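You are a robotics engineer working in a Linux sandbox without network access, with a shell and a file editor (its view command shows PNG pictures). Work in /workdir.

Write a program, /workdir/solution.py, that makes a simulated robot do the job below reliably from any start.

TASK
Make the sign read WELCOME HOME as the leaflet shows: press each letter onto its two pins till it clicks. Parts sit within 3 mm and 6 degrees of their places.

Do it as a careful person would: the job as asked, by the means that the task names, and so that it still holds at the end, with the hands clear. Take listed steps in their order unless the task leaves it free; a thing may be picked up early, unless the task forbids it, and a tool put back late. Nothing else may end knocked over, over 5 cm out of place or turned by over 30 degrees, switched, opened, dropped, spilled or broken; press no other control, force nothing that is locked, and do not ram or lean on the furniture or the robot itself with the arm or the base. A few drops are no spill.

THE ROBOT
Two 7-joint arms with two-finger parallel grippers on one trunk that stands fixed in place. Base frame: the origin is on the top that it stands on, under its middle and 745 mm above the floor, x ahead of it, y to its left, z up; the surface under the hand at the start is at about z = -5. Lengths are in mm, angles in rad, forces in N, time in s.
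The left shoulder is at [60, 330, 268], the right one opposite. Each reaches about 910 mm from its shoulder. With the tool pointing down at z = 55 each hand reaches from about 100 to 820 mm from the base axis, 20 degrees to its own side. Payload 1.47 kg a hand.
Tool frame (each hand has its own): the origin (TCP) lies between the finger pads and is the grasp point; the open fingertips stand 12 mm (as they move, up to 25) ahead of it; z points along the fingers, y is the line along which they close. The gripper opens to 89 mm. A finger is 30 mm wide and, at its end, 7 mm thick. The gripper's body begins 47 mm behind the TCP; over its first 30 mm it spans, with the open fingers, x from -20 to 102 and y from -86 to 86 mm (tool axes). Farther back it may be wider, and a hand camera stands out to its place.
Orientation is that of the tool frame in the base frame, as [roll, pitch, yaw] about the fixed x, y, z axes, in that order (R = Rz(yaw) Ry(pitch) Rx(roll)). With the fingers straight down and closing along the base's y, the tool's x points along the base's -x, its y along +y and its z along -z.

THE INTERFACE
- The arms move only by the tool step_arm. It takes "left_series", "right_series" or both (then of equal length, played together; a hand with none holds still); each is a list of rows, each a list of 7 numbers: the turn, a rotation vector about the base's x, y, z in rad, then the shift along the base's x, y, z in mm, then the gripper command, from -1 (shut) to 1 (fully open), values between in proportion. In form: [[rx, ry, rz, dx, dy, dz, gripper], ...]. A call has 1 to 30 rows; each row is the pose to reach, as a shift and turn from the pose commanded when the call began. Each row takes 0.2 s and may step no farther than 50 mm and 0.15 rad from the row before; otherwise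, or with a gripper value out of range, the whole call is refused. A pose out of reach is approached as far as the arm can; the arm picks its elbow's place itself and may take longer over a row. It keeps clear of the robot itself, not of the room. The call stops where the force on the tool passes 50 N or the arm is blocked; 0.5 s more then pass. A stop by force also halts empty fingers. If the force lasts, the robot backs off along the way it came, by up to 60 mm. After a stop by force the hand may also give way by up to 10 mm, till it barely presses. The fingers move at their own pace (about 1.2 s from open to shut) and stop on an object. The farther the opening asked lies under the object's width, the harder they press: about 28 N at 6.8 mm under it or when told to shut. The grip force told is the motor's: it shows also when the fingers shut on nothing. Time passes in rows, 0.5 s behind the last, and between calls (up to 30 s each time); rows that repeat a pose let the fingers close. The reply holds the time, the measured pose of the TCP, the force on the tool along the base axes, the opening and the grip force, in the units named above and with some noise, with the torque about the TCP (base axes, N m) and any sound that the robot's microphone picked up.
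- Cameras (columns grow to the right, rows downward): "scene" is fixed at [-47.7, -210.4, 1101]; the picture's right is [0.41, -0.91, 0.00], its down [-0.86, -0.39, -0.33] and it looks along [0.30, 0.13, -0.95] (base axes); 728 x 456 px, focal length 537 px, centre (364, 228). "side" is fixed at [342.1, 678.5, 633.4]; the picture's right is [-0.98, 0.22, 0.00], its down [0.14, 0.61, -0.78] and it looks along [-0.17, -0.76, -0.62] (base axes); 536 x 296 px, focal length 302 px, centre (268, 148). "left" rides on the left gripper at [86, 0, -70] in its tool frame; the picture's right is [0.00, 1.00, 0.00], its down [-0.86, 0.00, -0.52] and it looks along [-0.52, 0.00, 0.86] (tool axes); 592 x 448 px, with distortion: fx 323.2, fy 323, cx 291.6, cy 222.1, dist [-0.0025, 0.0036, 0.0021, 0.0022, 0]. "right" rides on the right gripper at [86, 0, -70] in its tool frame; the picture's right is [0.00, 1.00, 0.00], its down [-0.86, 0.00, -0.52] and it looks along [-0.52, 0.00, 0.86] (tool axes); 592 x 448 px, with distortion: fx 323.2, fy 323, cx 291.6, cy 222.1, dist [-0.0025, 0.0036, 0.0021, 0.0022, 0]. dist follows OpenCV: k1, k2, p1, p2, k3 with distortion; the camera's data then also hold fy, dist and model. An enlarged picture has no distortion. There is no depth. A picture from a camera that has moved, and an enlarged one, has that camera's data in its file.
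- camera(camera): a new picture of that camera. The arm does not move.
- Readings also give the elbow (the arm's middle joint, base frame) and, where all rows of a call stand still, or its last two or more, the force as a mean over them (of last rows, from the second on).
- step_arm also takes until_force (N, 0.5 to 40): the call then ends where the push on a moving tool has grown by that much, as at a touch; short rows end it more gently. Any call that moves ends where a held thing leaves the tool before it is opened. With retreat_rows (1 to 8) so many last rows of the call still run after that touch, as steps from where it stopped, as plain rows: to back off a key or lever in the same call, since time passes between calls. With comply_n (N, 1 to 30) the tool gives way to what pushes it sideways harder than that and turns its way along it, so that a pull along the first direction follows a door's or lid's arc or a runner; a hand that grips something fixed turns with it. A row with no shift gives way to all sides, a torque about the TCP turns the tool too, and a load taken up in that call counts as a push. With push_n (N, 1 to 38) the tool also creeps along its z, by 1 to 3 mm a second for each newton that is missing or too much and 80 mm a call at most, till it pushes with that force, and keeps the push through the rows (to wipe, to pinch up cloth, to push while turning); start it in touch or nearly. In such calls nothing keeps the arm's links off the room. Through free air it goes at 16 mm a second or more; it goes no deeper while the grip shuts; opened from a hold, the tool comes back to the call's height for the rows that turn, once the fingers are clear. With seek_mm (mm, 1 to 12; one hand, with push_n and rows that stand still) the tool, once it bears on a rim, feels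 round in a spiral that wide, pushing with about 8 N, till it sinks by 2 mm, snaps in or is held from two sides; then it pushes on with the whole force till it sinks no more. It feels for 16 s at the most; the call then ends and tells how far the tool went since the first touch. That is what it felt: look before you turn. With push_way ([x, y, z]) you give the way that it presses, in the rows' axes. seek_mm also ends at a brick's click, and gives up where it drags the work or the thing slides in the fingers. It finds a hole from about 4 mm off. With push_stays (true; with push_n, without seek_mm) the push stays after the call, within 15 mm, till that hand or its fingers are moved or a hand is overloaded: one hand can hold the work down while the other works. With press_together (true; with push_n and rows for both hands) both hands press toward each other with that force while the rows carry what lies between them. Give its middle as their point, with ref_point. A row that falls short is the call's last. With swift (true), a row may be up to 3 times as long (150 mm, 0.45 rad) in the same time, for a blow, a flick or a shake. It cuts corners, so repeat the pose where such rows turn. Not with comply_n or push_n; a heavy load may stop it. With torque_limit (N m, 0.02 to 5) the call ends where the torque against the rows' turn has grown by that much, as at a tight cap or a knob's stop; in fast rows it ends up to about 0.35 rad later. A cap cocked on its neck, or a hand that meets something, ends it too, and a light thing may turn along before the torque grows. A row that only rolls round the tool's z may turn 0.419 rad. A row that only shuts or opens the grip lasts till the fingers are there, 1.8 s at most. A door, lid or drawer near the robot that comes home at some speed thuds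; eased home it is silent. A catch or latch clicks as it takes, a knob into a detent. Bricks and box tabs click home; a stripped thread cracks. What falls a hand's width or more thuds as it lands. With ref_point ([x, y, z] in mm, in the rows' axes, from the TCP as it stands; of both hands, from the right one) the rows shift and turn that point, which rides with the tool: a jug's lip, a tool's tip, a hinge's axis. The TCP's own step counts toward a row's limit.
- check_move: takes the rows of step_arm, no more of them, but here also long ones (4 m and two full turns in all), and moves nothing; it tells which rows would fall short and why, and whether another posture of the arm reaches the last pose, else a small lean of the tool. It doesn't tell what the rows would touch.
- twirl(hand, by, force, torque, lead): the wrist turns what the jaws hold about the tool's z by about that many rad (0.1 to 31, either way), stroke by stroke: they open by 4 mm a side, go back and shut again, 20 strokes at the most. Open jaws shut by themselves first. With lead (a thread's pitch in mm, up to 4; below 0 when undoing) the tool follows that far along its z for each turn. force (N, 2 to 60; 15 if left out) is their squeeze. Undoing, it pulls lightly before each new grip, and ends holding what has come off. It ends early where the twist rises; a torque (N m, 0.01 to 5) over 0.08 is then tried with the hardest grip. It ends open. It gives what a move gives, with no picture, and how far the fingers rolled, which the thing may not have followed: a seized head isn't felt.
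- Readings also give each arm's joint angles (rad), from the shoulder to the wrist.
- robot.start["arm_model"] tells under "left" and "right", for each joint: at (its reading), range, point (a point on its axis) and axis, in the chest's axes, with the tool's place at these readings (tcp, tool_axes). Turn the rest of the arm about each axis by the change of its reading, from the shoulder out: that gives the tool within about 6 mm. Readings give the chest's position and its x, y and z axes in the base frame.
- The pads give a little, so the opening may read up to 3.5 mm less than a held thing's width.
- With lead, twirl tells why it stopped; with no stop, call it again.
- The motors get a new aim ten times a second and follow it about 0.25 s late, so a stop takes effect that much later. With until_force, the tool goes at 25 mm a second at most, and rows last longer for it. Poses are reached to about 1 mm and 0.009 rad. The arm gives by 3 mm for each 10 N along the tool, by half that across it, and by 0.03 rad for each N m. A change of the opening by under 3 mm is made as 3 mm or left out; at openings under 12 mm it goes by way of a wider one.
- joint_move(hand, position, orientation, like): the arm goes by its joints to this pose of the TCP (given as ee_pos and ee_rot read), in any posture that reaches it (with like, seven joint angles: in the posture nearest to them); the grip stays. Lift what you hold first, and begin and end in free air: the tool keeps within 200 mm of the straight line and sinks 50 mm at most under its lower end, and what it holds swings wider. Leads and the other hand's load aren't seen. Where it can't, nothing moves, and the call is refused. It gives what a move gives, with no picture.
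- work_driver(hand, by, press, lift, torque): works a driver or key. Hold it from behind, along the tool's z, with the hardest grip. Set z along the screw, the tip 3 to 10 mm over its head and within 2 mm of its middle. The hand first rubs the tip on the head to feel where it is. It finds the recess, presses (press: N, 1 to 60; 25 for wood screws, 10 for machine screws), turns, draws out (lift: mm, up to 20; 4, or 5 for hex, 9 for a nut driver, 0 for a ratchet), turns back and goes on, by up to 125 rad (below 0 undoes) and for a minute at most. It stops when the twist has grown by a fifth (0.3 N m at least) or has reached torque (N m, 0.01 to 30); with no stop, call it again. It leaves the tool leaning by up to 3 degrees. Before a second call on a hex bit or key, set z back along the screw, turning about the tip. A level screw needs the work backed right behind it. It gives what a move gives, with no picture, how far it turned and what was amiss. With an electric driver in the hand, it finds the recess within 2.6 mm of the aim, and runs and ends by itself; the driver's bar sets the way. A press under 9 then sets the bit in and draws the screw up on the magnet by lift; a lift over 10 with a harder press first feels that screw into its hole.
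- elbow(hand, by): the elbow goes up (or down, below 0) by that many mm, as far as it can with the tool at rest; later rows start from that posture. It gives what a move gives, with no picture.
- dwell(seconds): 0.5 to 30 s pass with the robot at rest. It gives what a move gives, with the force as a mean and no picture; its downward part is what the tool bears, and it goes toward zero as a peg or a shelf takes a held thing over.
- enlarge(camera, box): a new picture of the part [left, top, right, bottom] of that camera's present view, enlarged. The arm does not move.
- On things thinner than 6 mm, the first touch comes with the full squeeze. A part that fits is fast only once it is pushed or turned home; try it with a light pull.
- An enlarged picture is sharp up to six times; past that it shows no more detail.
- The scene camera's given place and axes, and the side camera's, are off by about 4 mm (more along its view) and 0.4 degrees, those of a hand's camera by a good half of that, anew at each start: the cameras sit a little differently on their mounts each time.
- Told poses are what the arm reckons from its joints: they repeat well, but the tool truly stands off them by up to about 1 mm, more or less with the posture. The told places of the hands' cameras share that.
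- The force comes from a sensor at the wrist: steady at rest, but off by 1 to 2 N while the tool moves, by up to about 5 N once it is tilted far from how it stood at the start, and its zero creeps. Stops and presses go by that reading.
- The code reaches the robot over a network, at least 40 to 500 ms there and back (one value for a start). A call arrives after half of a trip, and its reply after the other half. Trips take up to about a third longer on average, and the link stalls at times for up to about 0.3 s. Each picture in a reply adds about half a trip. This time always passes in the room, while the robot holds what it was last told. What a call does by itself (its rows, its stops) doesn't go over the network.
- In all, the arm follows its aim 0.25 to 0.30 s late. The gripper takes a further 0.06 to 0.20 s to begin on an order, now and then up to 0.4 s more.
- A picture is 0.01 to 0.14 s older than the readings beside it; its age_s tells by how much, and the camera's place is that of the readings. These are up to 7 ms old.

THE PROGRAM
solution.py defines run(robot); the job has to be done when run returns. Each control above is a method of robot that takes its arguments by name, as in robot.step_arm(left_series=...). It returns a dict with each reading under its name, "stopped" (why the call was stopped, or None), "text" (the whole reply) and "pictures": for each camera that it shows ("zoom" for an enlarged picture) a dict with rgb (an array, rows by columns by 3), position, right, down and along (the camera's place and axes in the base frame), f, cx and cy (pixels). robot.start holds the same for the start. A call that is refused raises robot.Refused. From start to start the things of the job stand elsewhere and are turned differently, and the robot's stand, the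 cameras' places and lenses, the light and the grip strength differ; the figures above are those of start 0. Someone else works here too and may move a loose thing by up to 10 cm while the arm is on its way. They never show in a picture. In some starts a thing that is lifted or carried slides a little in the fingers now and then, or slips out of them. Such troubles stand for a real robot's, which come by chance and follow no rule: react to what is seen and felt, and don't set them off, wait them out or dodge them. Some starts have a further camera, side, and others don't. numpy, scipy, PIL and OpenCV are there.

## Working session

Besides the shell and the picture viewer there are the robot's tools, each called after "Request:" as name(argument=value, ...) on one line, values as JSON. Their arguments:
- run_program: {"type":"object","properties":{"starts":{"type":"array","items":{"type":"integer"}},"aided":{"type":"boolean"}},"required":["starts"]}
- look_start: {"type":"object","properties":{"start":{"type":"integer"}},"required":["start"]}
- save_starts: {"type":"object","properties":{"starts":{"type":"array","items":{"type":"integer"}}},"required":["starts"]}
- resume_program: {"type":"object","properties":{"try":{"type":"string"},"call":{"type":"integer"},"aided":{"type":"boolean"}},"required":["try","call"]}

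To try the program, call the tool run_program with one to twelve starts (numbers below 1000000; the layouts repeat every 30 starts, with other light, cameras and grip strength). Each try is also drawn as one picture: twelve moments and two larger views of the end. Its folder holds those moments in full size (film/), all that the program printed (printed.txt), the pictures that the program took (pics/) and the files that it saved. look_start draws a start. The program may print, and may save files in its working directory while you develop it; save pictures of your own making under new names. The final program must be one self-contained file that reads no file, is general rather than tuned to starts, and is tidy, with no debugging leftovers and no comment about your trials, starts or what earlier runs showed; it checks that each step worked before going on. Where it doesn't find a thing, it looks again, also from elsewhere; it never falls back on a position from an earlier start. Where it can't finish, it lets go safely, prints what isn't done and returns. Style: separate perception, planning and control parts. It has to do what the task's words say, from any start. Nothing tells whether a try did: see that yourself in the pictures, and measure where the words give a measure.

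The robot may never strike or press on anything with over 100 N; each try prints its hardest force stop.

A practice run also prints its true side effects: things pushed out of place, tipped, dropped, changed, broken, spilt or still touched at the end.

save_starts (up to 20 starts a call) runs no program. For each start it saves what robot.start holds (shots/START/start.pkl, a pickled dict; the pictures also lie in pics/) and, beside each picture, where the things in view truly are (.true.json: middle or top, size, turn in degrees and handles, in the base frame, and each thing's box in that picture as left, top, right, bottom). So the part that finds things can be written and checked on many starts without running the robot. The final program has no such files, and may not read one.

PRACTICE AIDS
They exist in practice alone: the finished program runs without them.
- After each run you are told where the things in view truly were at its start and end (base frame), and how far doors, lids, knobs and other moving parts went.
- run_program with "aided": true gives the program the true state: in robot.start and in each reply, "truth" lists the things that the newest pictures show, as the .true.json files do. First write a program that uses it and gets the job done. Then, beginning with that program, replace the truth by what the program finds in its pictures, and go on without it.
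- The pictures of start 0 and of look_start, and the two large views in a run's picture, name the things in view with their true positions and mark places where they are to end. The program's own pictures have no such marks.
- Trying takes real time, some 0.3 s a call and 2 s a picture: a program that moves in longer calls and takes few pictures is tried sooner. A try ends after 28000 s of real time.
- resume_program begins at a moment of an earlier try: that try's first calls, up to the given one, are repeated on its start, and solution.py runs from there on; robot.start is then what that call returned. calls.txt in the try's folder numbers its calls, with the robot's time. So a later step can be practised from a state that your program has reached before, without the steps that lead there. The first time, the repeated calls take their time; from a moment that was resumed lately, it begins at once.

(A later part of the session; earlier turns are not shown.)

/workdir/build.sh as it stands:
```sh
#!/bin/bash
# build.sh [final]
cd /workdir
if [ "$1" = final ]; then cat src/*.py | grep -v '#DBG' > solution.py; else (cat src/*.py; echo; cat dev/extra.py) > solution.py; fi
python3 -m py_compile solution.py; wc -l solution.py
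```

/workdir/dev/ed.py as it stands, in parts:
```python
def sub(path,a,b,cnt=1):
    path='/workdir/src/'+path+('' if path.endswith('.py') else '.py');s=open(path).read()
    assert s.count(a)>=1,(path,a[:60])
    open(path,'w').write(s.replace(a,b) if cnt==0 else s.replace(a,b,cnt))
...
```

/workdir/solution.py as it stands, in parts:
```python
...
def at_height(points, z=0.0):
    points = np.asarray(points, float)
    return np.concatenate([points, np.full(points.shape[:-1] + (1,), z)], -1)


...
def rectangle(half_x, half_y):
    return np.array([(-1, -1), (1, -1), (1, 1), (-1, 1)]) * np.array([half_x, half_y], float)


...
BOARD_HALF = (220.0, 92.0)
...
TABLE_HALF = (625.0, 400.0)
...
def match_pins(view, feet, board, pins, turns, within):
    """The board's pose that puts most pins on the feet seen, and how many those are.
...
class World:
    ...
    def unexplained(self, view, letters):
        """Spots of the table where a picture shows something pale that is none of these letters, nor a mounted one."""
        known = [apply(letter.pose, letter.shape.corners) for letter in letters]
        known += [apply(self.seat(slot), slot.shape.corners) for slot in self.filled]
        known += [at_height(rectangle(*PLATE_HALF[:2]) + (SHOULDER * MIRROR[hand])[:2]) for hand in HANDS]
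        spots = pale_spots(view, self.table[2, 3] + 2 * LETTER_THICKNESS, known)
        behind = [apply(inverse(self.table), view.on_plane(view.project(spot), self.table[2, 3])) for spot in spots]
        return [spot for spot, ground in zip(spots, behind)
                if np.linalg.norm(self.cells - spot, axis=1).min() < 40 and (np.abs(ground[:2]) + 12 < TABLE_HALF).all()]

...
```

```bash
cd /workdir && sed -n 180,200p src/10_models.py && sed -n 55,90p src/22_pins.py && sed -n 188,225p src/24_world.py && cat dev/ed.py
```

```text
    slots = []
    for word, y in (("WELCOME", ROW_OFFSET), ("HOME", -ROW_OFFSET)):
        shapes = [SHAPES[name] for name in word]
        x = -sum(shape.half[0] for shape in shapes) - LETTER_GAP * (len(word) - 1) / 2
        for number, shape in enumerate(shapes, 1):
            x += shape.half[0]
            slots.append(Slot(f"{shape.name} (letter {number} of {word})", shape, shift(x, y, LETTER_THICKNESS),
                              at_height(shape.holes + (x, y))))
            x += shape.half[0] + LETTER_GAP
    return slots


SLOTS = board_slots()
BOARD_CORNERS = at_height(rectangle(*BOARD_HALF))

# The leaflet leans back over its foot; its frame lies in the foot's middle, with y to the back.
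LEAFLET_HALF = (210.0, 98.0)
LEAFLET_LEAN, LEAFLET_LENGTH = np.radians(60), 305.0
SHEET = shift(y=-LEAFLET_HALF[1]) @ turn((LEAFLET_LEAN, 0, 0)) @ shift(y=LEAFLET_LENGTH / 2)
LEAFLET_CORNERS = np.r_[apply(SHEET, at_height(rectangle(LEAFLET_HALF[0], LEAFLET_LENGTH / 2))),
                        at_height(rectangle(*LEAFLET_HALF))[2:]]
            feet.append(view.on_plane(2 * middle - expected, level + PIN_HEIGHT / 2) - (0, 0, PIN_HEIGHT / 2))
    return np.array(feet).reshape(-1, 3)


def match_pins(view, feet, board, pins, turns, within):
    """The board's pose that puts most pins on the feet seen, and how many those are.

    The search covers the given turns and a shift of up to `within` where the feet stand.
    """
    best = (0, 0.0, board)
    for yaw in turns:
        turned = board @ shift(yaw=yaw)
        offsets = feet[:, None, :2] - apply(turned, pins)[:, :2]
        trials = offsets[np.linalg.norm(offsets, axis=2) < within]
        misses = np.linalg.norm(offsets - trials[:, None, None], axis=3).min(2, initial=99.0)
        for trial, miss in zip(trials, misses):
            merit = np.maximum(1 - (miss / 8) ** 2, 0).sum() - 0.001 * np.linalg.norm(trial)
            if merit > best[1]:
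                best = (int((miss < 6).sum()), merit, shift(*trial) @ turned)
    return best[2], best[0]


def fit_pins(view, feet, board, pins, weights, spread):
    """Refines the board's place, height and turn; `spread` is how far the last two may be off.

    Returns the pose and, for each pin, how far the nearest foot stands from it.
    """
    def pose(change):
        return shift(*change[:3]) @ board @ shift(yaw=change[3])

    def offsets(change):
        raised = view.eye + (feet - view.eye) * (view.eye[2] - board[2, 3] - change[2]) / (view.eye[2] - feet[:, 2:])
        away = (raised - apply(pose(change), pins)[:, None])[..., :2]
        return away[np.arange(len(pins)), np.linalg.norm(away, axis=2).argmin(1)]

    change = np.zeros(4)
            ways_round = (board, board @ shift(yaw=np.pi))
            self.world.set_board(min(ways_round, key=lambda way: angle_between(way, self.world.board)))

    def locate_board(self, hand, ways_round):
        """Finds the board's exact pose, and which way round it lies, from its pins."""
        picture, world = self.picture(hand), self.world
        view, pins = self.view_of(hand, picture), world.free_pins()
        self.hand_views.append(self.view_of(hand, picture))
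        feet = find_pins(view, world.board[2, 3])
        turns = grid(ways_round, np.radians(np.arange(-6, 6.1, 1.5))).sum(1)
        board, count = match_pins(view, feet, world.board, pins, turns, 30)
        print('locate', len(feet), count)  #DBG
        if count < max(2, 0.55 * len(pins)):
            return False
        world.set_board(fit_pins(view, feet, board, pins, np.ones(len(pins)), (5.0, 0.1))[0])
        view.mask_leaflet(world.leaflet, 1.04)
        world.take_in(view)
        return True

    def locate_leaflet(self):
        leaflet, score = find_leaflet(self.hand_views, self.world.table[2, 3], self.world.leaflet)
        if score > 0.12:
            self.world.leaflet = leaflet

    def locate_seat(self, view, slot):
        """Where a slot's letter has to go, as this very picture shows its two pins."""
        world = self.world
        pins, feet = world.free_pins(), find_pins(view, world.board[2, 3])
        own = np.linalg.norm(pins[:, None] - slot.pins, axis=2).min(1) < 0.1
        board, count = match_pins(view, feet, world.board, pins, [0.0], 10)
        if count < max(2, len(feet) - 1):
            return None
        board, misses = fit_pins(view, feet, board, pins, np.where(own, 0.8, 0.4), (0.7, 0.008))
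        print('  seat', len(feet), count, 'miss', misses[own], 'moved', (board @ slot.pose - world.seat(slot))[:3, 3], round(np.degrees(yaw_of(board) - yaw_of(world.board)), 2))  #DBG
        if misses[own].max() > 0.8 and (misses < 1.2).sum() < 4:
            return None
        world.set_board(board)
        return world.seat(slot)
def sub(path,a,b,cnt=1):
    path='/workdir/src/'+path+('' if path.endswith('.py') else '.py');s=open(path).read()
    assert s.count(a)>=1,(path,a[:60])
    open(path,'w').write(s.replace(a,b) if cnt==0 else s.replace(a,b,cnt))
def between(path,a,b,new):
    path='/workdir/src/'+path+('' if path.endswith('.py') else '.py');s=open(path).read();i=s.index(a);j=s.index(b,i) if b else len(s)
    open(path,'w').write(s[:i]+new+s[j:])
```

```bash
cd /workdir/dev && cat > e80.py <<'EOF'
from ed import *
sub('10_models','BOARD_CORNERS = at_height(rectangle(*BOARD_HALF))\n','')
sub('22_pins','def match_pins(view, feet,','def match_pins(feet,')
sub('24_world','match_pins(view, feet,','match_pins(feet,',0)
sub('24_world','''        return [spot for spot, ground in zip(spots, behind)
                if np.linalg.norm(self.cells - spot, axis=1).min() < 40 and (np.abs(ground[:2]) + 12 < TABLE_HALF).all()]''',
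'''        on_table = [spot for spot, ground in zip(spots, behind) if (np.abs(ground[:2]) + 12 < TABLE_HALF).all()]
        return [spot for spot in on_table if np.linalg.norm(self.cells - spot, axis=1).min() < 40]''')
EOF
python3 e80.py && cd .. && ./build.sh final && awk 'length>120' solution.py | wc -l && (python3 -m pyflakes solution.py 2>&1 | head); grep -n "open(\|pickle\|DBG\|imwrite\|truth" solution.py; grep -n "print(" solution.py
```

```text
2419 solution.py
0
python3.13: No module named pyflakes
2344:                print(f"Trouble with {slot.name}: {trouble}.")
2408:        print(f"No letter is put on: {trouble}.")
2413:        print("The sign reads WELCOME HOME.")
2416:            print(f"Not clicked on: {names_of(job.to_do())}; {trouble}.")
2418:            print(f"Every letter has clicked, but {trouble}.")
```

Request:
run_program(starts=[300,331,362,393,424,455,486,517,548,579,610,641])

```text
start 300: the program ran to its end; ended at 719 s after 389 calls; force stops 0; side effects: none; picture: runs/030_start300/film.png
truly, at the start (base frame, mm): sign board middle [255.0, -132.0, 4.0], turned -99.0 degrees; wooden w letter middle [108.0, -456.0, -1.0], turned -4.0 degrees; wooden e letter middle [95.0, 129.0, -1.0], turned -120.0 degrees; wooden l letter middle [314.0, -415.0, -1.0], turned 153.0 degrees; wooden c letter middle [459.0, 63.0, -1.0], turned 61.0 degrees; wooden o letter middle [10.0, -238.0, -1.0], turned -136.0 degrees; wooden m letter middle [223.0, 164.0, -1.0], turned 166.0 degrees; wooden e letter middle [183.0, -525.0, -1.0], turned -116.0 degrees; wooden h letter middle [308.0, 220.0, -1.0], turned 116.0 degrees; wooden o letter middle [410.0, 273.0, -1.0], turned -96.0 degrees; wooden m letter middle [153.0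, -608.0, -1.0], turned -175.0 degrees; wooden e letter middle [486.0, 168.0, -1.0], turned -72.0 degrees; sign leaflet middle [495.0, -215.0, 124.0], turned -93.0 degrees
truly, at the end (base frame, mm): sign board middle [255.0, -132.0, 4.0], turned -99.0 degrees; wooden w letter middle [321.0, 21.0, 16.0], turned -99.0 degrees; wooden e letter middle [201.0, -211.0, 16.0], turned -99.0 degrees; wooden l letter middle [305.0, -86.0, 16.0], turned -99.0 degrees; wooden c letter middle [297.0, -137.0, 16.0], turned -98.0 degrees; wooden o letter middle [218.0, -97.0, 16.0], turned -99.0 degrees; wooden m letter middle [280.0, -253.0, 16.0], turned -99.0 degrees; wooden e letter middle [271.0, -308.0, 16.0], turned -99.0 degrees; wooden h letter middle [226.0, -42.0, 16.0], turned -99.0 degrees; wooden o letter middle [289.0, -194.0, 16.0], turned 81.0 degrees; wooden m letter middle [209.0, -156.0, 16.0], turned -98.0 degrees; wooden e letter middle [312.0, -38.0, 16.0], turned -99.0 degrees
Trouble with H (letter 1 of HOME): it slipped out of the fingers.
The sign reads WELCOME HOME.

start 331: the program ran to its end; ended at 715 s after 395 calls; force stops 0; side effects: none; picture: runs/030_start331/film.png
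truly, at the start (base frame, mm): sign board middle [335.0, 244.0, 12.0], turned 99.0 degrees; wooden w letter middle [143.0, 28.0, 7.0], turned -136.0 degrees; wooden e letter middle [152.0, 365.0, 7.0], turned -12.0 degrees; wooden l letter middle [229.0, -113.0, 7.0], turned -166.0 degrees; wooden c letter middle [562.0, 572.0, 7.0], turned -52.0 degrees; wooden o letter middle [119.0, -64.0, 7.0], turned 126.0 degrees; wooden m letter middle [139.0, 222.0, 7.0], turned 169.0 degrees; wooden e letter middle [359.0, -203.0, 7.0], turned -28.0 degrees; wooden h letter middle [287.0, 625.0, 7.0], turned -172.0 degrees; wooden o letter middle [371.0, 537.0, 7.0], turned -139.0 degrees; wooden m letter middle [469.0, -178.0, 7.0], turned 20.0 degrees; wooden e letter middle [93.0, 477.0, 7.0], turned 16.0 degrees; sign leaflet middle [608.0, 174.0, 132.0], turned -89.0 degrees
truly, at the end (base frame, mm): sign board middle [335.0, 244.0, 12.0], turned 99.0 degrees; wooden w letter middle [320.0, 79.0, 24.0], turned 99.0 degrees; wooden e letter middle [362.0, 337.0, 24.0], turned 100.0 degrees; wooden l letter middle [302.0, 185.0, 24.0], turned 99.0 degrees; wooden c letter middle [293.0, 236.0, 24.0], turned 99.0 degrees; wooden o letter middle [284.0, 293.0, 24.0], turned 100.0 degrees; wooden m letter middle [371.0, 281.0, 24.0], turned 99.0 degrees; wooden e letter middle [265.0, 407.0, 24.0], turned 99.0 degrees; wooden h letter middle [390.0, 168.0, 24.0], turned 99.0 degrees; wooden o letter middle [381.0, 222.0, 24.0], turned -81.0 degrees; wooden m letter middle [274.0, 352.0, 24.0], turned 99.0 degrees; wooden e letter middle [310.0, 138.0, 24.0], turned 99.0 degrees
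Trouble with W (letter 1 of WELCOME): it slipped out of the fingers.
Trouble with M (letter 6 of WELCOME): it slipped out of the fingers.
Trouble with M (letter 6 of WELCOME): it slipped out of the fingers.
Trouble with E (letter 4 of HOME): it slipped out of the fingers.
The sign reads WELCOME HOME.

start 362: the program ran to its end; ended at 786 s after 352 calls; force stops 0; side effects: none; picture: runs/030_start362/film.png
truly, at the start (base frame, mm): sign board middle [338.0, -63.0, 6.0], turned -84.0 degrees; wooden w letter middle [684.0, -403.0, 1.0], turned 167.0 degrees; wooden e letter middle [75.0, 199.0, 1.0], turned 27.0 degrees; wooden l letter middle [305.0, -335.0, 1.0], turned -164.0 degrees; wooden c letter middle [215.0, 329.0, 1.0], turned -13.0 degrees; wooden o letter middle [461.0, -341.0, 1.0], turned 95.0 degrees; wooden m letter middle [92.0, 87.0, 1.0], turned 26.0 degrees; wooden e letter middle [490.0, -552.0, 1.0], turned -38.0 degrees; wooden h letter middle [450.0, 270.0, 1.0], turned -2.0 degrees; wooden o letter middle [447.0, 389.0, 1.0], turned -36.0 degrees; wooden m letter middle [270.0, -467.0, 1.0], turned -54.0 degrees; wooden e letter middle [281.0, 391.0, 1.0], turned 105.0 degrees; sign leaflet middle [586.0, -132.0, 126.0], turned -83.0 degrees
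truly, at the end (base frame, mm): sign board middle [338.0, -63.0, 6.0], turned -84.0 degrees; wooden w letter middle [363.0, 102.0, 18.0], turned -84.0 degrees; wooden e letter middle [305.0, -153.0, 18.0], turned -84.0 degrees; wooden l letter middle [374.0, -6.0, 18.0], turned -84.0 degrees; wooden c letter middle [380.0, -57.0, 18.0], turned -84.0 degrees; wooden o letter middle [293.0, -38.0, 18.0], turned -84.0 degrees; wooden m letter middle [391.0, -174.0, 18.0], turned -84.0 degrees; wooden e letter middle [369.0, 42.0, 18.0], turned -84.0 degrees; wooden h letter middle [287.0, 17.0, 18.0], turned -84.0 degrees; wooden o letter middle [385.0, -114.0, 18.0], turned -84.0 degrees; wooden m letter middle [299.0, -97.0, 18.0], turned -84.0 degrees; wooden e letter middle [397.0, -230.0, 18.0], turned -84.0 degrees
The sign reads WELCOME HOME.

start 393: the program ran to its end; ended at 780 s after 355 calls; force stops 0; side effects: none; picture: runs/030_start393/film.png
truly, at the start (base frame, mm): sign board middle [320.0, -51.0, 7.0], turned -93.0 degrees; wooden e letter middle [300.0, 318.0, 2.0], turned 7.0 degrees; wooden l letter middle [184.0, -307.0, 2.0], turned 140.0 degrees; wooden c letter middle [83.0, 123.0, 2.0], turned 159.0 degrees; wooden o letter middle [48.0, -102.0, 2.0], turned 171.0 degrees; wooden m letter middle [476.0, 218.0, 2.0], turned -146.0 degrees; wooden e letter middle [237.0, -535.0, 2.0], turned 75.0 degrees; wooden h letter middle [95.0, 23.0, 2.0], turned 73.0 degrees; wooden o letter middle [379.0, 265.0, 2.0], turned -139.0 degrees; wooden m letter middle [31.0, -204.0, 2.0], turned 22.0 degrees; wooden e letter middle [251.0, 402.0, 2.0], turned -145.0 degrees; sign leaflet middle [558.0, -63.0, 126.0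], turned -92.0 degrees
truly, at the end (base frame, mm): sign board middle [320.0, -50.0, 7.0], turned -93.0 degrees; wooden w letter middle [371.0, 108.0, 18.0], turned -94.0 degrees; wooden e letter middle [368.0, 48.0, 18.0], turned -93.0 degrees; wooden l letter middle [365.0, 0.0, 18.0], turned -93.0 degrees; wooden c letter middle [362.0, -52.0, 18.0], turned -93.0 degrees; wooden o letter middle [280.0, -18.0, 18.0], turned 87.0 degrees; wooden m letter middle [355.0, -168.0, 18.0], turned -93.0 degrees; wooden e letter middle [352.0, -224.0, 18.0], turned -93.0 degrees; wooden h letter middle [283.0, 37.0, 18.0], turned -93.0 degrees; wooden o letter middle [358.0, -109.0, 18.0], turned 87.0 degrees; wooden m letter middle [276.0, -78.0, 18.0], turned -94.0 degrees; wooden e letter middle [273.0, -134.0, 18.0], turned -93.0 degrees
The sign reads WELCOME HOME.

start 424: the program ran to its end; ended at 720 s after 339 calls; force stops 0; side effects: none; picture: runs/030_start424/film.png
truly, at the start (base frame, mm): sign board middle [337.0, -90.0, 6.0], turned -89.0 degrees; wooden w letter middle [436.0, -373.0, 1.0], turned -95.0 degrees; wooden e letter middle [191.0, 190.0, 1.0], turned -116.0 degrees; wooden l letter middle [479.0, -271.0, 1.0], turned 26.0 degrees; wooden c letter middle [355.0, 244.0, 1.0], turned 32.0 degrees; wooden o letter middle [330.0, -439.0, 1.0], turned 100.0 degrees; wooden m letter middle [176.0, 35.0, 1.0], turned 134.0 degrees; wooden e letter middle [564.0, -370.0, 1.0], turned -22.0 degrees; wooden h letter middle [473.0, 239.0, 1.0], turned -17.0 degrees; wooden o letter middle [97.0, 210.0, 1.0], turned 117.0 degrees; wooden m letter middle [320.0, -579.0, 1.0], turned -88.0 degrees; wooden e letter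 middle [189.0, 269.0, 1.0], turned -54.0 degrees; sign leaflet middle [621.0, -74.0, 125.0], turned -89.0 degrees
truly, at the end (base frame, mm): sign board middle [337.0, -90.0, 6.0], turned -89.0 degrees; wooden w letter middle [375.0, 72.0, 17.0], turned -89.0 degrees; wooden e letter middle [383.0, -261.0, 17.0], turned -89.0 degrees; wooden l letter middle [378.0, -36.0, 17.0], turned -89.0 degrees; wooden c letter middle [379.0, -88.0, 17.0], turned -89.0 degrees; wooden o letter middle [380.0, -145.0, 17.0], turned -89.0 degrees; wooden m letter middle [382.0, -205.0, 17.0], turned -89.0 degrees; wooden e letter middle [377.0, 12.0, 17.0], turned -88.0 degrees; wooden h letter middle [293.0, -7.0, 17.0], turned -89.0 degrees; wooden o letter middle [294.0, -62.0, 17.0], turned -89.0 degrees; wooden m letter middle [296.0, -122.0, 17.0], turned -89.0 degrees; wooden e letter middle [297.0, -178.0, 17.0], turned -89.0 degrees
Trouble with H (letter 1 of HOME): it slipped out of the fingers.
Trouble with M (letter 3 of HOME): it slipped out of the fingers.
The sign reads WELCOME HOME.

start 455: the program ran to its end; ended at 762 s after 347 calls; force stops 0; side effects: none; picture: runs/030_start455/film.png
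truly, at the start (base frame, mm): sign board middle [370.0, -126.0, 8.0], turned -89.0 degrees; wooden w letter middle [334.0, -486.0, 3.0], turned -30.0 degrees; wooden e letter middle [448.0, 158.0, 3.0], turned 67.0 degrees; wooden l letter middle [462.0, -414.0, 3.0], turned -60.0 degrees; wooden c letter middle [341.0, 384.0, 3.0], turned 130.0 degrees; wooden o letter middle [213.0, -399.0, 3.0], turned 71.0 degrees; wooden m letter middle [209.0, -16.0, 3.0], turned -56.0 degrees; wooden e letter middle [260.0, -625.0, 3.0], turned 170.0 degrees; wooden h letter middle [267.0, 181.0, 3.0], turned -147.0 degrees; wooden o letter middle [199.0, 94.0, 3.0], turned -44.0 degrees; wooden m letter middle [133.0, -464.0, 3.0], turned -82.0 degrees; wooden e letter middle [416.0, 300.0, 3.0], turned -178.0 degrees; sign leaflet middle [603.0, -163.0, 127.0], turned -95.0 degrees
truly, at the end (base frame, mm): sign board middle [359.0, -123.0, 8.0], turned -87.0 degrees; wooden w letter middle [394.0, 40.0, 19.0], turned -87.0 degrees; wooden e letter middle [396.0, -20.0, 19.0], turned -88.0 degrees; wooden l letter middle [399.0, -68.0, 19.0], turned -87.0 degrees; wooden c letter middle [401.0, -120.0, 19.0], turned -87.0 degrees; wooden o letter middle [316.0, -96.0, 19.0], turned 93.0 degrees; wooden m letter middle [407.0, -237.0, 19.0], turned -87.0 degrees; wooden e letter middle [409.0, -293.0, 19.0], turned -87.0 degrees; wooden h letter middle [313.0, -41.0, 19.0], turned -87.0 degrees; wooden o letter middle [404.0, -177.0, 19.0], turned -87.0 degrees; wooden m letter middle [319.0, -156.0, 19.0], turned -87.0 degrees; wooden e letter middle [321.0, -211.0, 19.0], turned -87.0 degrees
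Trouble with O (letter 5 of WELCOME): the fingers did not get hold of it.
Trouble with H (letter 1 of HOME): it slipped out of the fingers.
The sign reads WELCOME HOME.

start 486: the program ran to its end; ended at 561 s after 301 calls; force stops 0; side effects: none; picture: runs/030_start486/film.png
truly, at the start (base frame, mm): sign board middle [324.0, -142.0, 9.0], turned -87.0 degrees; wooden w letter middle [333.0, -513.0, 4.0], turned -110.0 degrees; wooden e letter middle [366.0, 248.0, 4.0], turned 40.0 degrees; wooden l letter middle [474.0, -195.0, 4.0], turned 117.0 degrees; wooden c letter middle [590.0, 225.0, 4.0], turned 168.0 degrees; wooden o letter middle [153.0, -290.0, 4.0], turned 19.0 degrees; wooden m letter middle [462.0, -91.0, 4.0], turned 102.0 degrees; wooden e letter middle [263.0, -430.0, 4.0], turned -170.0 degrees; wooden h letter middle [134.0, -99.0, 4.0], turned 159.0 degrees; wooden o letter middle [332.0, 329.0, 4.0], turned -11.0 degrees; wooden m letter middle [455.0, -454.0, 4.0], turned 146.0 degrees; wooden e letter middle [229.0, 155.0, 4.0], turned -115.0 degrees; sign leaflet middle [611.0, -144.0, 129.0], turned -85.0 degrees
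truly, at the end (base frame, mm): sign board middle [323.0, -140.0, 9.0], turned -87.0 degrees; wooden w letter middle [357.0, 23.0, 20.0], turned -87.0 degrees; wooden e letter middle [374.0, -310.0, 20.0], turned -87.0 degrees; wooden l letter middle [363.0, -85.0, 20.0], turned -87.0 degrees; wooden c letter middle [365.0, -137.0, 20.0], turned -87.0 degrees; wooden o letter middle [280.0, -113.0, 20.0], turned -87.0 degrees; wooden m letter middle [371.0, -254.0, 20.0], turned -87.0 degrees; wooden e letter middle [286.0, -229.0, 20.0], turned -87.0 degrees; wooden h letter middle [277.0, -58.0, 20.0], turned -87.0 degrees; wooden o letter middle [368.0, -194.0, 20.0], turned -87.0 degrees; wooden m letter middle [283.0, -173.0, 20.0], turned -87.0 degrees; wooden e letter middle [360.0, -37.0, 20.0], turned -87.0 degrees
The sign reads WELCOME HOME.

start 517: the program ran to its end; ended at 759 s after 367 calls; force stops 0; side effects: none; picture: runs/030_start517/film.png
truly, at the start (base frame, mm): sign board middle [292.0, 90.0, 4.0], turned -87.0 degrees; wooden w letter middle [60.0, -99.0, -1.0], turned -51.0 degrees; wooden e letter middle [10.0, 430.0, -1.0], turned 170.0 degrees; wooden l letter middle [478.0, -244.0, -1.0], turned 169.0 degrees; wooden c letter middle [427.0, 386.0, -1.0], turned 120.0 degrees; wooden o letter middle [104.0, 87.0, -1.0], turned -5.0 degrees; wooden m letter middle [310.0, 439.0, -1.0], turned -172.0 degrees; wooden e letter middle [56.0, -186.0, -1.0], turned 23.0 degrees; wooden h letter middle [200.0, 359.0, -1.0], turned 67.0 degrees; wooden o letter middle [317.0, 531.0, -1.0], turned 149.0 degrees; wooden m letter middle [347.0, -409.0, -1.0], turned 8.0 degrees; wooden e letter middle [125.0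, 439.0, -1.0], turned 77.0 degrees; sign leaflet middle [551.0, 69.0, 123.0], turned -87.0 degrees
truly, at the end (base frame, mm): sign board middle [292.0, 91.0, 4.0], turned -87.0 degrees; wooden w letter middle [326.0, 254.0, 15.0], turned -87.0 degrees; wooden e letter middle [254.0, 2.0, 15.0], turned -87.0 degrees; wooden l letter middle [331.0, 146.0, 15.0], turned -87.0 degrees; wooden c letter middle [334.0, 94.0, 15.0], turned -87.0 degrees; wooden o letter middle [337.0, 37.0, 15.0], turned -87.0 degrees; wooden m letter middle [251.0, 58.0, 15.0], turned -87.0 degrees; wooden e letter middle [342.0, -79.0, 15.0], turned -87.0 degrees; wooden h letter middle [246.0, 173.0, 15.0], turned 93.0 degrees; wooden o letter middle [248.0, 118.0, 15.0], turned -87.0 degrees; wooden m letter middle [339.0, -23.0, 15.0], turned -87.0 degrees; wooden e letter middle [329.0, 194.0, 15.0], turned -87.0 degrees
Trouble with M (letter 6 of WELCOME): it slipped out of the fingers.
The sign reads WELCOME HOME.

start 548: the program ran to its end; ended at 612 s after 307 calls; force stops 0; side effects: none; picture: runs/030_start548/film.png
truly, at the start (base frame, mm): sign board middle [345.0, -158.0, 9.0], turned 82.0 degrees; wooden w letter middle [86.0, -216.0, 4.0], turned 3.0 degrees; wooden e letter middle [158.0, -66.0, 4.0], turned 16.0 degrees; wooden l letter middle [212.0, -467.0, 4.0], turned -35.0 degrees; wooden c letter middle [328.0, 242.0, 4.0], turned 86.0 degrees; wooden o letter middle [77.0, -513.0, 4.0], turned -141.0 degrees; wooden m letter middle [506.0, 304.0, 4.0], turned -127.0 degrees; wooden e letter middle [464.0, -465.0, 4.0], turned -91.0 degrees; wooden h letter middle [421.0, 131.0, 4.0], turned -127.0 degrees; wooden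 o letter middle [485.0, 196.0, 4.0], turned 85.0 degrees; wooden m letter middle [284.0, -549.0, 4.0], turned 59.0 degrees; wooden e letter middle [197.0, 143.0, 4.0], turned 48.0 degrees; sign leaflet middle [576.0, -171.0, 129.0], turned -95.0 degrees
truly, at the end (base frame, mm): sign board middle [345.0, -157.0, 9.0], turned 82.0 degrees; wooden w letter middle [281.0, -311.0, 20.0], turned 82.0 degrees; wooden e letter middle [290.0, -252.0, 20.0], turned 82.0 degrees; wooden l letter middle [296.0, -204.0, 20.0], turned 82.0 degrees; wooden c letter middle [304.0, -153.0, 20.0], turned 82.0 degrees; wooden o letter middle [383.0, -193.0, 20.0], turned -98.0 degrees; wooden m letter middle [320.0, -37.0, 20.0], turned 82.0 degrees; wooden e letter middle [328.0, 19.0, 20.0], turned 82.0 degrees; wooden h letter middle [375.0, -247.0, 20.0], turned 82.0 degrees; wooden o letter middle [311.0, -96.0, 20.0], turned 82.0 degrees; wooden m letter middle [391.0, -133.0, 20.0], turned 82.0 degrees; wooden e letter middle [399.0, -78.0, 20.0], turned 82.0 degrees
The sign reads WELCOME HOME.

start 579: the program ran to its end; ended at 638 s after 317 calls; force stops 0; side effects: none; picture: runs/030_start579/film.png
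truly, at the start (base frame, mm): sign board middle [336.0, -206.0, 11.0], turned -92.0 degrees; wooden w letter middle [194.0, -551.0, 6.0], turned 99.0 degrees; wooden e letter middle [25.0, 103.0, 6.0], turned -130.0 degrees; wooden l letter middle [416.0, -476.0, 6.0], turned -119.0 degrees; wooden c letter middle [506.0, 39.0, 6.0], turned 24.0 degrees; wooden o letter middle [418.0, -594.0, 6.0], turned 88.0 degrees; wooden m letter middle [424.0, 130.0, 6.0], turned -48.0 degrees; wooden e letter middle [116.0, -425.0, 6.0], turned -166.0 degrees; wooden h letter middle [585.0, 58.0, 6.0], turned 179.0 degrees; wooden o letter middle [308.0, 57.0, 6.0], turned -89.0 degrees; wooden m letter middle [470.0, -670.0, 6.0], turned -6.0 degrees; wooden e letter middle [127.0, 14.0, 6.0], turned -117.0 degrees; sign leaflet middle [584.0, -223.0, 131.0], turned -90.0 degrees
truly, at the end (base frame, mm): sign board middle [336.0, -205.0, 11.0], turned -93.0 degrees; wooden w letter middle [385.0, -46.0, 22.0], turned -93.0 degrees; wooden e letter middle [370.0, -378.0, 22.0], turned -92.0 degrees; wooden l letter middle [380.0, -154.0, 22.0], turned -92.0 degrees; wooden c letter middle [378.0, -206.0, 22.0], turned -93.0 degrees; wooden o letter middle [375.0, -263.0, 22.0], turned -93.0 degrees; wooden m letter middle [372.0, -322.0, 22.0], turned -93.0 degrees; wooden e letter middle [290.0, -289.0, 22.0], turned -93.0 degrees; wooden h letter middle [298.0, -118.0, 22.0], turned 87.0 degrees; wooden o letter middle [295.0, -173.0, 22.0], turned 87.0 degrees; wooden m letter middle [292.0, -233.0, 22.0], turned -93.0 degrees; wooden e letter middle [382.0, -106.0, 22.0], turned -92.0 degrees
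The sign reads WELCOME HOME.

start 610: the program ran to its end; ended at 806 s after 390 calls; force stops 0; side effects: none; picture: runs/030_start610/film.png
truly, at the start (base frame, mm): sign board middle [328.0, 56.0, 9.0], turned -84.0 degrees; wooden w letter middle [109.0, -139.0, 4.0], turned 41.0 degrees; wooden e letter middle [168.0, 51.0, 4.0], turned 170.0 degrees; wooden l letter middle [372.0, -254.0, 4.0], turned 97.0 degrees; wooden c letter middle [473.0, 363.0, 4.0], turned -33.0 degrees; wooden o letter middle [193.0, -314.0, 4.0], turned -72.0 degrees; wooden m letter middle [220.0, 400.0, 4.0], turned 15.0 degrees; wooden e letter middle [155.0, -236.0, 4.0], turned -36.0 degrees; wooden h letter middle [232.0, 318.0, 4.0], turned 143.0 degrees; wooden o letter middle [567.0, 442.0, 4.0], turned 10.0 degrees; wooden m letter middle [286.0, -358.0, 4.0], turned 166.0 degrees; wooden e letter middle [240.0, 484.0, 4.0], turned -178.0 degrees; sign leaflet middle [606.0, -33.0, 129.0], turned -84.0 degrees
truly, at the end (base frame, mm): sign board middle [329.0, 56.0, 9.0], turned -84.0 degrees; wooden w letter middle [353.0, 221.0, 20.0], turned -84.0 degrees; wooden e letter middle [360.0, 161.0, 20.0], turned -84.0 degrees; wooden l letter middle [365.0, 113.0, 20.0], turned -84.0 degrees; wooden c letter middle [370.0, 62.0, 20.0], turned -84.0 degrees; wooden o letter middle [284.0, 81.0, 20.0], turned -84.0 degrees; wooden m letter middle [290.0, 21.0, 20.0], turned -84.0 degrees; wooden e letter middle [296.0, -34.0, 20.0], turned -84.0 degrees; wooden h letter middle [278.0, 136.0, 20.0], turned -84.0 degrees; wooden o letter middle [376.0, 5.0, 20.0], turned 96.0 degrees; wooden m letter middle [383.0, -55.0, 20.0], turned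 -84.0 degrees; wooden e letter middle [389.0, -110.0, 20.0], turned -84.0 degrees
Trouble with L (letter 3 of WELCOME): it slipped out of the fingers.
Trouble with L (letter 3 of WELCOME): the fingers did not get hold of it.
Trouble with L (letter 3 of WELCOME): the fingers did not get hold of it.
Trouble with L (letter 3 of WELCOME): the fingers did not get hold of it.
Trouble with L (letter 3 of WELCOME): the fingers did not get hold of it.
The sign reads WELCOME HOME.

start 641: the program ran to its end; ended at 781 s after 391 calls; force stops 0; side effects: none; picture: runs/030_start641/film.png
truly, at the start (base frame, mm): sign board middle [263.0, -239.0, 11.0], turned -96.0 degrees; wooden w letter middle [340.0, -741.0, 6.0], turned 82.0 degrees; wooden e letter middle [49.0, -172.0, 6.0], turned 57.0 degrees; wooden l letter middle [40.0, -652.0, 6.0], turned -130.0 degrees; wooden c letter middle [343.0, 187.0, 6.0], turned 24.0 degrees; wooden o letter middle [80.0, -466.0, 6.0], turned -48.0 degrees; wooden m letter middle [122.0, -16.0, 6.0], turned -131.0 degrees; wooden e letter middle [212.0, -538.0, 6.0], turned -84.0 degrees; wooden h letter middle [394.0, -307.0, 6.0], turned 72.0 degrees; wooden o letter middle [421.0, -199.0, 6.0], turned -67.0 degrees; wooden m letter middle [416.0, -635.0, 6.0], turned 43.0 degrees; wooden e letter middle [225.0, 210.0, 6.0], turned 134.0 degrees; sign leaflet middle [563.0, -299.0, 131.0], turned -96.0 degrees
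truly, at the end (base frame, mm): sign board middle [263.0, -237.0, 11.0], turned -96.0 degrees; wooden w letter middle [322.0, -82.0, 22.0], turned -96.0 degrees; wooden e letter middle [211.0, -319.0, 22.0], turned -96.0 degrees; wooden l letter middle [310.0, -189.0, 22.0], turned -96.0 degrees; wooden c letter middle [305.0, -241.0, 22.0], turned -96.0 degrees; wooden o letter middle [224.0, -203.0, 22.0], turned 84.0 degrees; wooden m letter middle [218.0, -263.0, 22.0], turned -96.0 degrees; wooden e letter middle [316.0, -142.0, 22.0], turned -96.0 degrees; wooden h letter middle [230.0, -149.0, 22.0], turned -96.0 degrees; wooden o letter middle [298.0, -298.0, 22.0], turned -96.0 degrees; wooden m letter middle [292.0, -357.0, 22.0], turned -96.0 degrees; wooden e letter middle [285.0, -413.0, 22.0], turned -96.0 degrees
Trouble with H (letter 1 of HOME): the fingers did not get hold of it.
The sign reads WELCOME HOME.
```

```bash
cd /workdir && ls runs/030_start455 && ls runs/030_start455/film && head -c 1500 runs/030_start455/printed.txt; grep -c . runs/030_start455/calls.txt; head -20 runs/030_start455/calls.txt | cut -c1-220
```

```text
calls.txt
film
film.png
pics
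printed.txt
solution.py
00_0s.png
01_37s.png
02_64s.png
03_106s.png
04_132s.png
05_189s.png
06_235s.png
07_327s.png
08_406s.png
09_559s.png
10_655s.png
11_762s.png
Trouble with O (letter 5 of WELCOME): the fingers did not get hold of it.
Trouble with H (letter 1 of HOME): it slipped out of the fingers.
The sign reads WELCOME HOME.
346
1 6.6 s joint_move
2 9.1 s joint_move
3 12.1 s joint_move
4 15.1 s joint_move
5 15.4 s camera
6 19.7 s step_arm
7 22.9 s joint_move
8 23.2 s camera
9 25.3 s step_arm
10 28.4 s step_arm
11 30.8 s step_arm
12 32.5 s step_arm
13 36.9 s joint_move
14 39.2 s joint_move
15 40.5 s dwell
16 40.9 s enlarge
17 44.1 s step_arm
18 45.3 s step_arm
19 48.4 s step_arm
20 51.9 s step_arm
```

View /workdir/runs/030_start455/film.png

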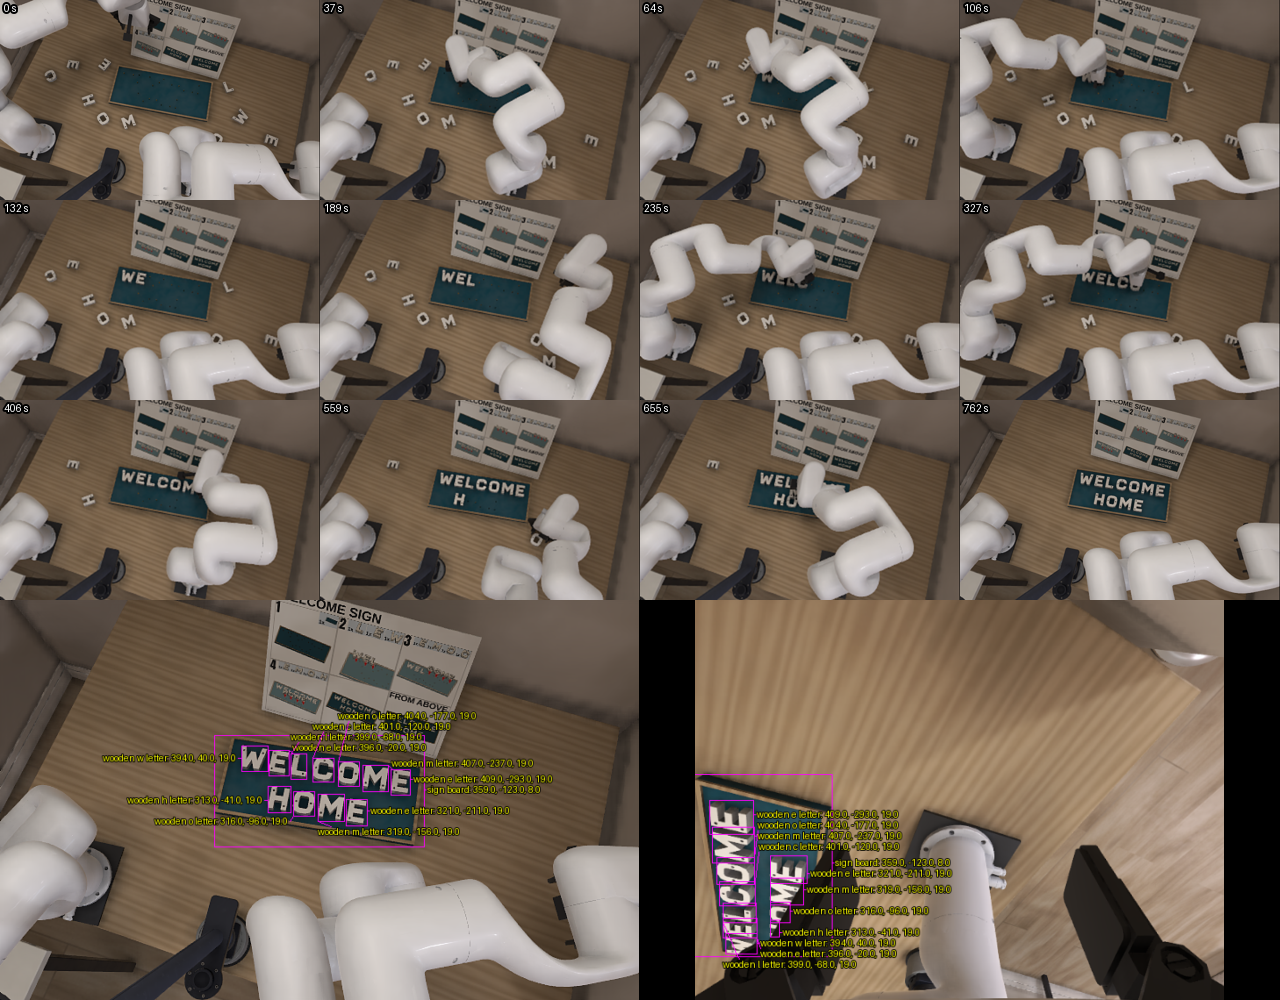

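View /workdir/runs/030_start610/film.png

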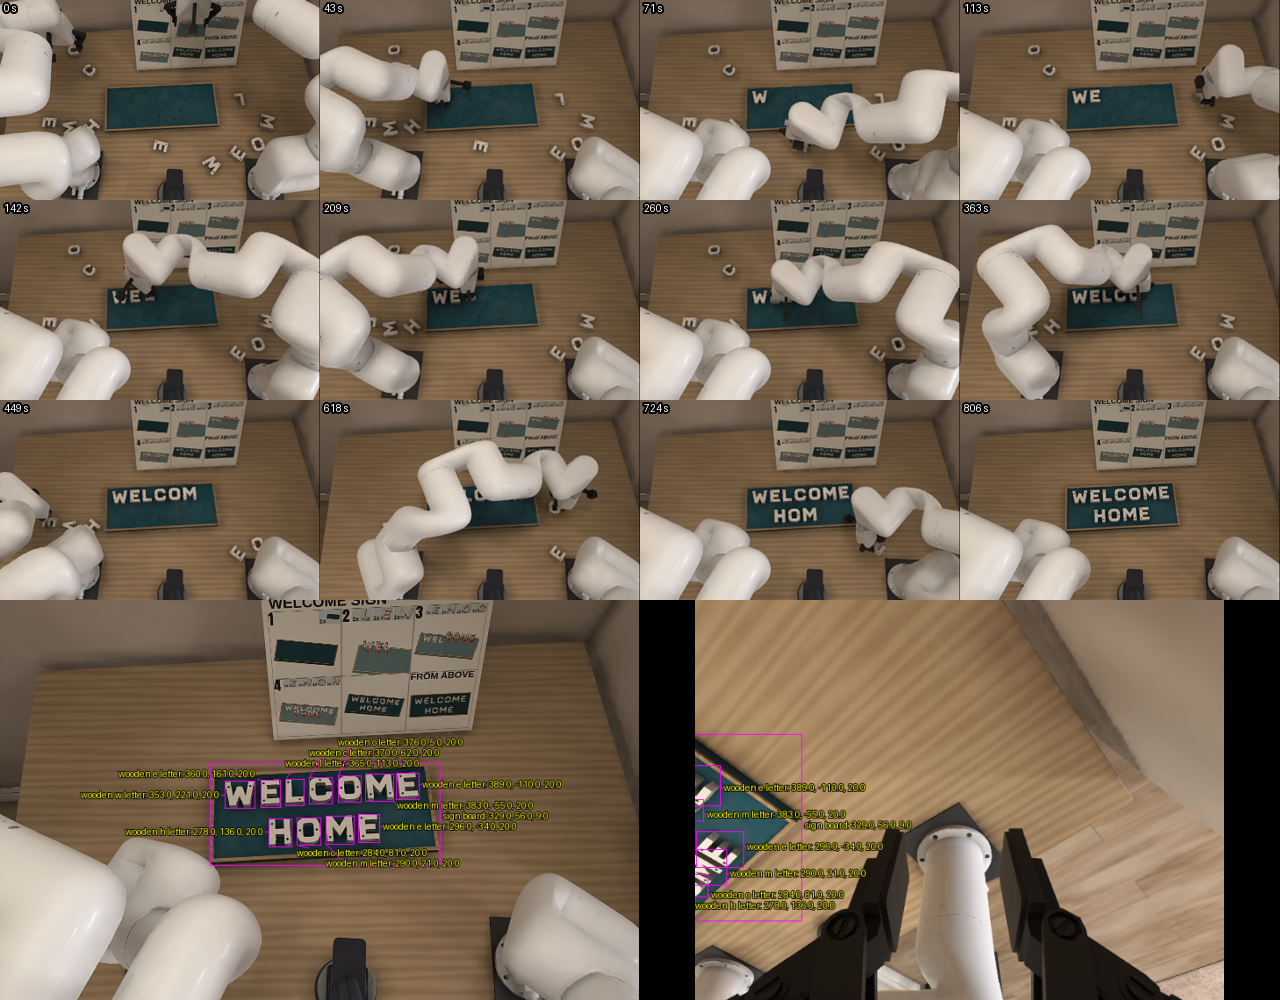

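```bash
cd /workdir && ls runs/030_start610/pics | grep png | tr '\n' ' '; echo; sed -n 55,135p runs/030_start610/calls.txt | tr '\n' ';'; cat dev/mont.py
```

```text
000_left.png 000_right.png 000_scene.png 000_side.png 004_left.png 008_left.png 017_zoom.png 025_zoom.png 041_right.png 050_zoom.png 055_zoom.png 068_right.png 077_zoom.png 084_right.png 088_right.png 096_right.png 110_left.png 119_left.png 132_right.png 141_zoom.png 147_zoom.png 160_left.png 169_zoom.png 177_zoom.png 188_left.png 198_zoom.png 206_zoom.png 219_right.png 232_zoom.png 236_zoom.png 249_left.png 257_zoom.png 265_zoom.png 286_left.png 304_zoom.png 311_zoom.png 323_right.png 331_zoom.png 342_left.png 350_zoom.png 357_zoom.png 368_left.png 375_zoom.png 383_zoom.png 394_right.png 402_zoom.png 413_left.png 421_zoom.png 428_zoom.png 438_left.png 
55 119.5 s step_arm;56 121.1 s step_arm;57 125.5 s joint_move;58 126.8 s dwell;59 127.1 s enlarge;60 129.7 s step_arm;61 130.7 s joint_move;62 132.0 s dwell;63 133.8 s joint_move;64 136.3 s step_arm;65 136.6 s camera;66 142.5 s step_arm;67 144.4 s joint_move;68 144.7 s camera;69 146.5 s step_arm;70 148.8 s step_arm;71 154.6 s step_arm;72 156.0 s step_arm;73 157.7 s step_arm;74 162.7 s joint_move;75 163.0 s camera;76 166.5 s step_arm;77 168.7 s step_arm;78 174.5 s step_arm;79 176.4 s step_arm;80 178.0 s step_arm;81 182.1 s joint_move;82 184.5 s joint_move;83 186.6 s joint_move;84 188.7 s joint_move;85 190.7 s step_arm;86 191.0 s camera;87 192.8 s step_arm;88 195.1 s step_arm;89 200.9 s step_arm;90 202.5 s step_arm;91 204.2 s step_arm;92 209.5 s joint_move;93 209.8 s camera;94 211.6 s step_arm;95 213.9 s step_arm;96 219.7 s step_arm;97 221.3 s step_arm;98 223.0 s step_arm;99 225.9 s step_arm;100 228.4 s joint_move;101 230.7 s joint_move;102 233.2 s joint_move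;103 235.5 s joint_move;104 235.8 s camera;105 239.3 s step_arm;106 241.5 s step_arm;107 243.1 s step_arm;108 244.7 s step_arm;109 245.8 s step_arm;110 247.7 s joint_move;111 249.0 s dwell;112 249.3 s enlarge;113 251.5 s step_arm;114 252.6 s step_arm;115 253.6 s step_arm;116 256.6 s step_arm;117 257.9 s dwell;118 258.2 s enlarge;119 259.9 s step_arm;120 261.1 s step_arm;121 262.9 s step_arm;122 266.4 s joint_move;123 267.6 s step_arm;124 273.8 s step_arm;125 275.2 s step_arm;126 278.5 s joint_move;127 280.4 s joint_move;128 284.3 s joint_move;129 284.6 s camera;130 286.2 s step_arm;131 288.4 s step_arm;132 290.6 s step_arm;133 292.2 s step_arm;134 295.0 s joint_move;135 296.6 s joint_move;import sys,cv2,numpy as np
out=sys.argv[1]; nc=int(sys.argv[2]); sc=float(sys.argv[3])
ims=[cv2.imread(f) for f in sys.argv[4:]]
ims=[cv2.resize(i,None,fx=sc,fy=sc,interpolation=cv2.INTER_AREA) for i in ims]
H=max(i.shape[0] for i in ims);W=max(i.shape[1] for i in ims)
nr=(len(ims)+nc-1)//nc
o=np.zeros((nr*H,nc*W,3),np.uint8)
for k,i in enumerate(ims):
    cv2.putText(i,sys.argv[4+k].split('/')[-1][:-4],(3,14),0,0.45,(0,0,255),1)
    o[k//nc*H:k//nc*H+i.shape[0],k%nc*W:k%nc*W+i.shape[1]]=i
cv2.imwrite(out,o)
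```

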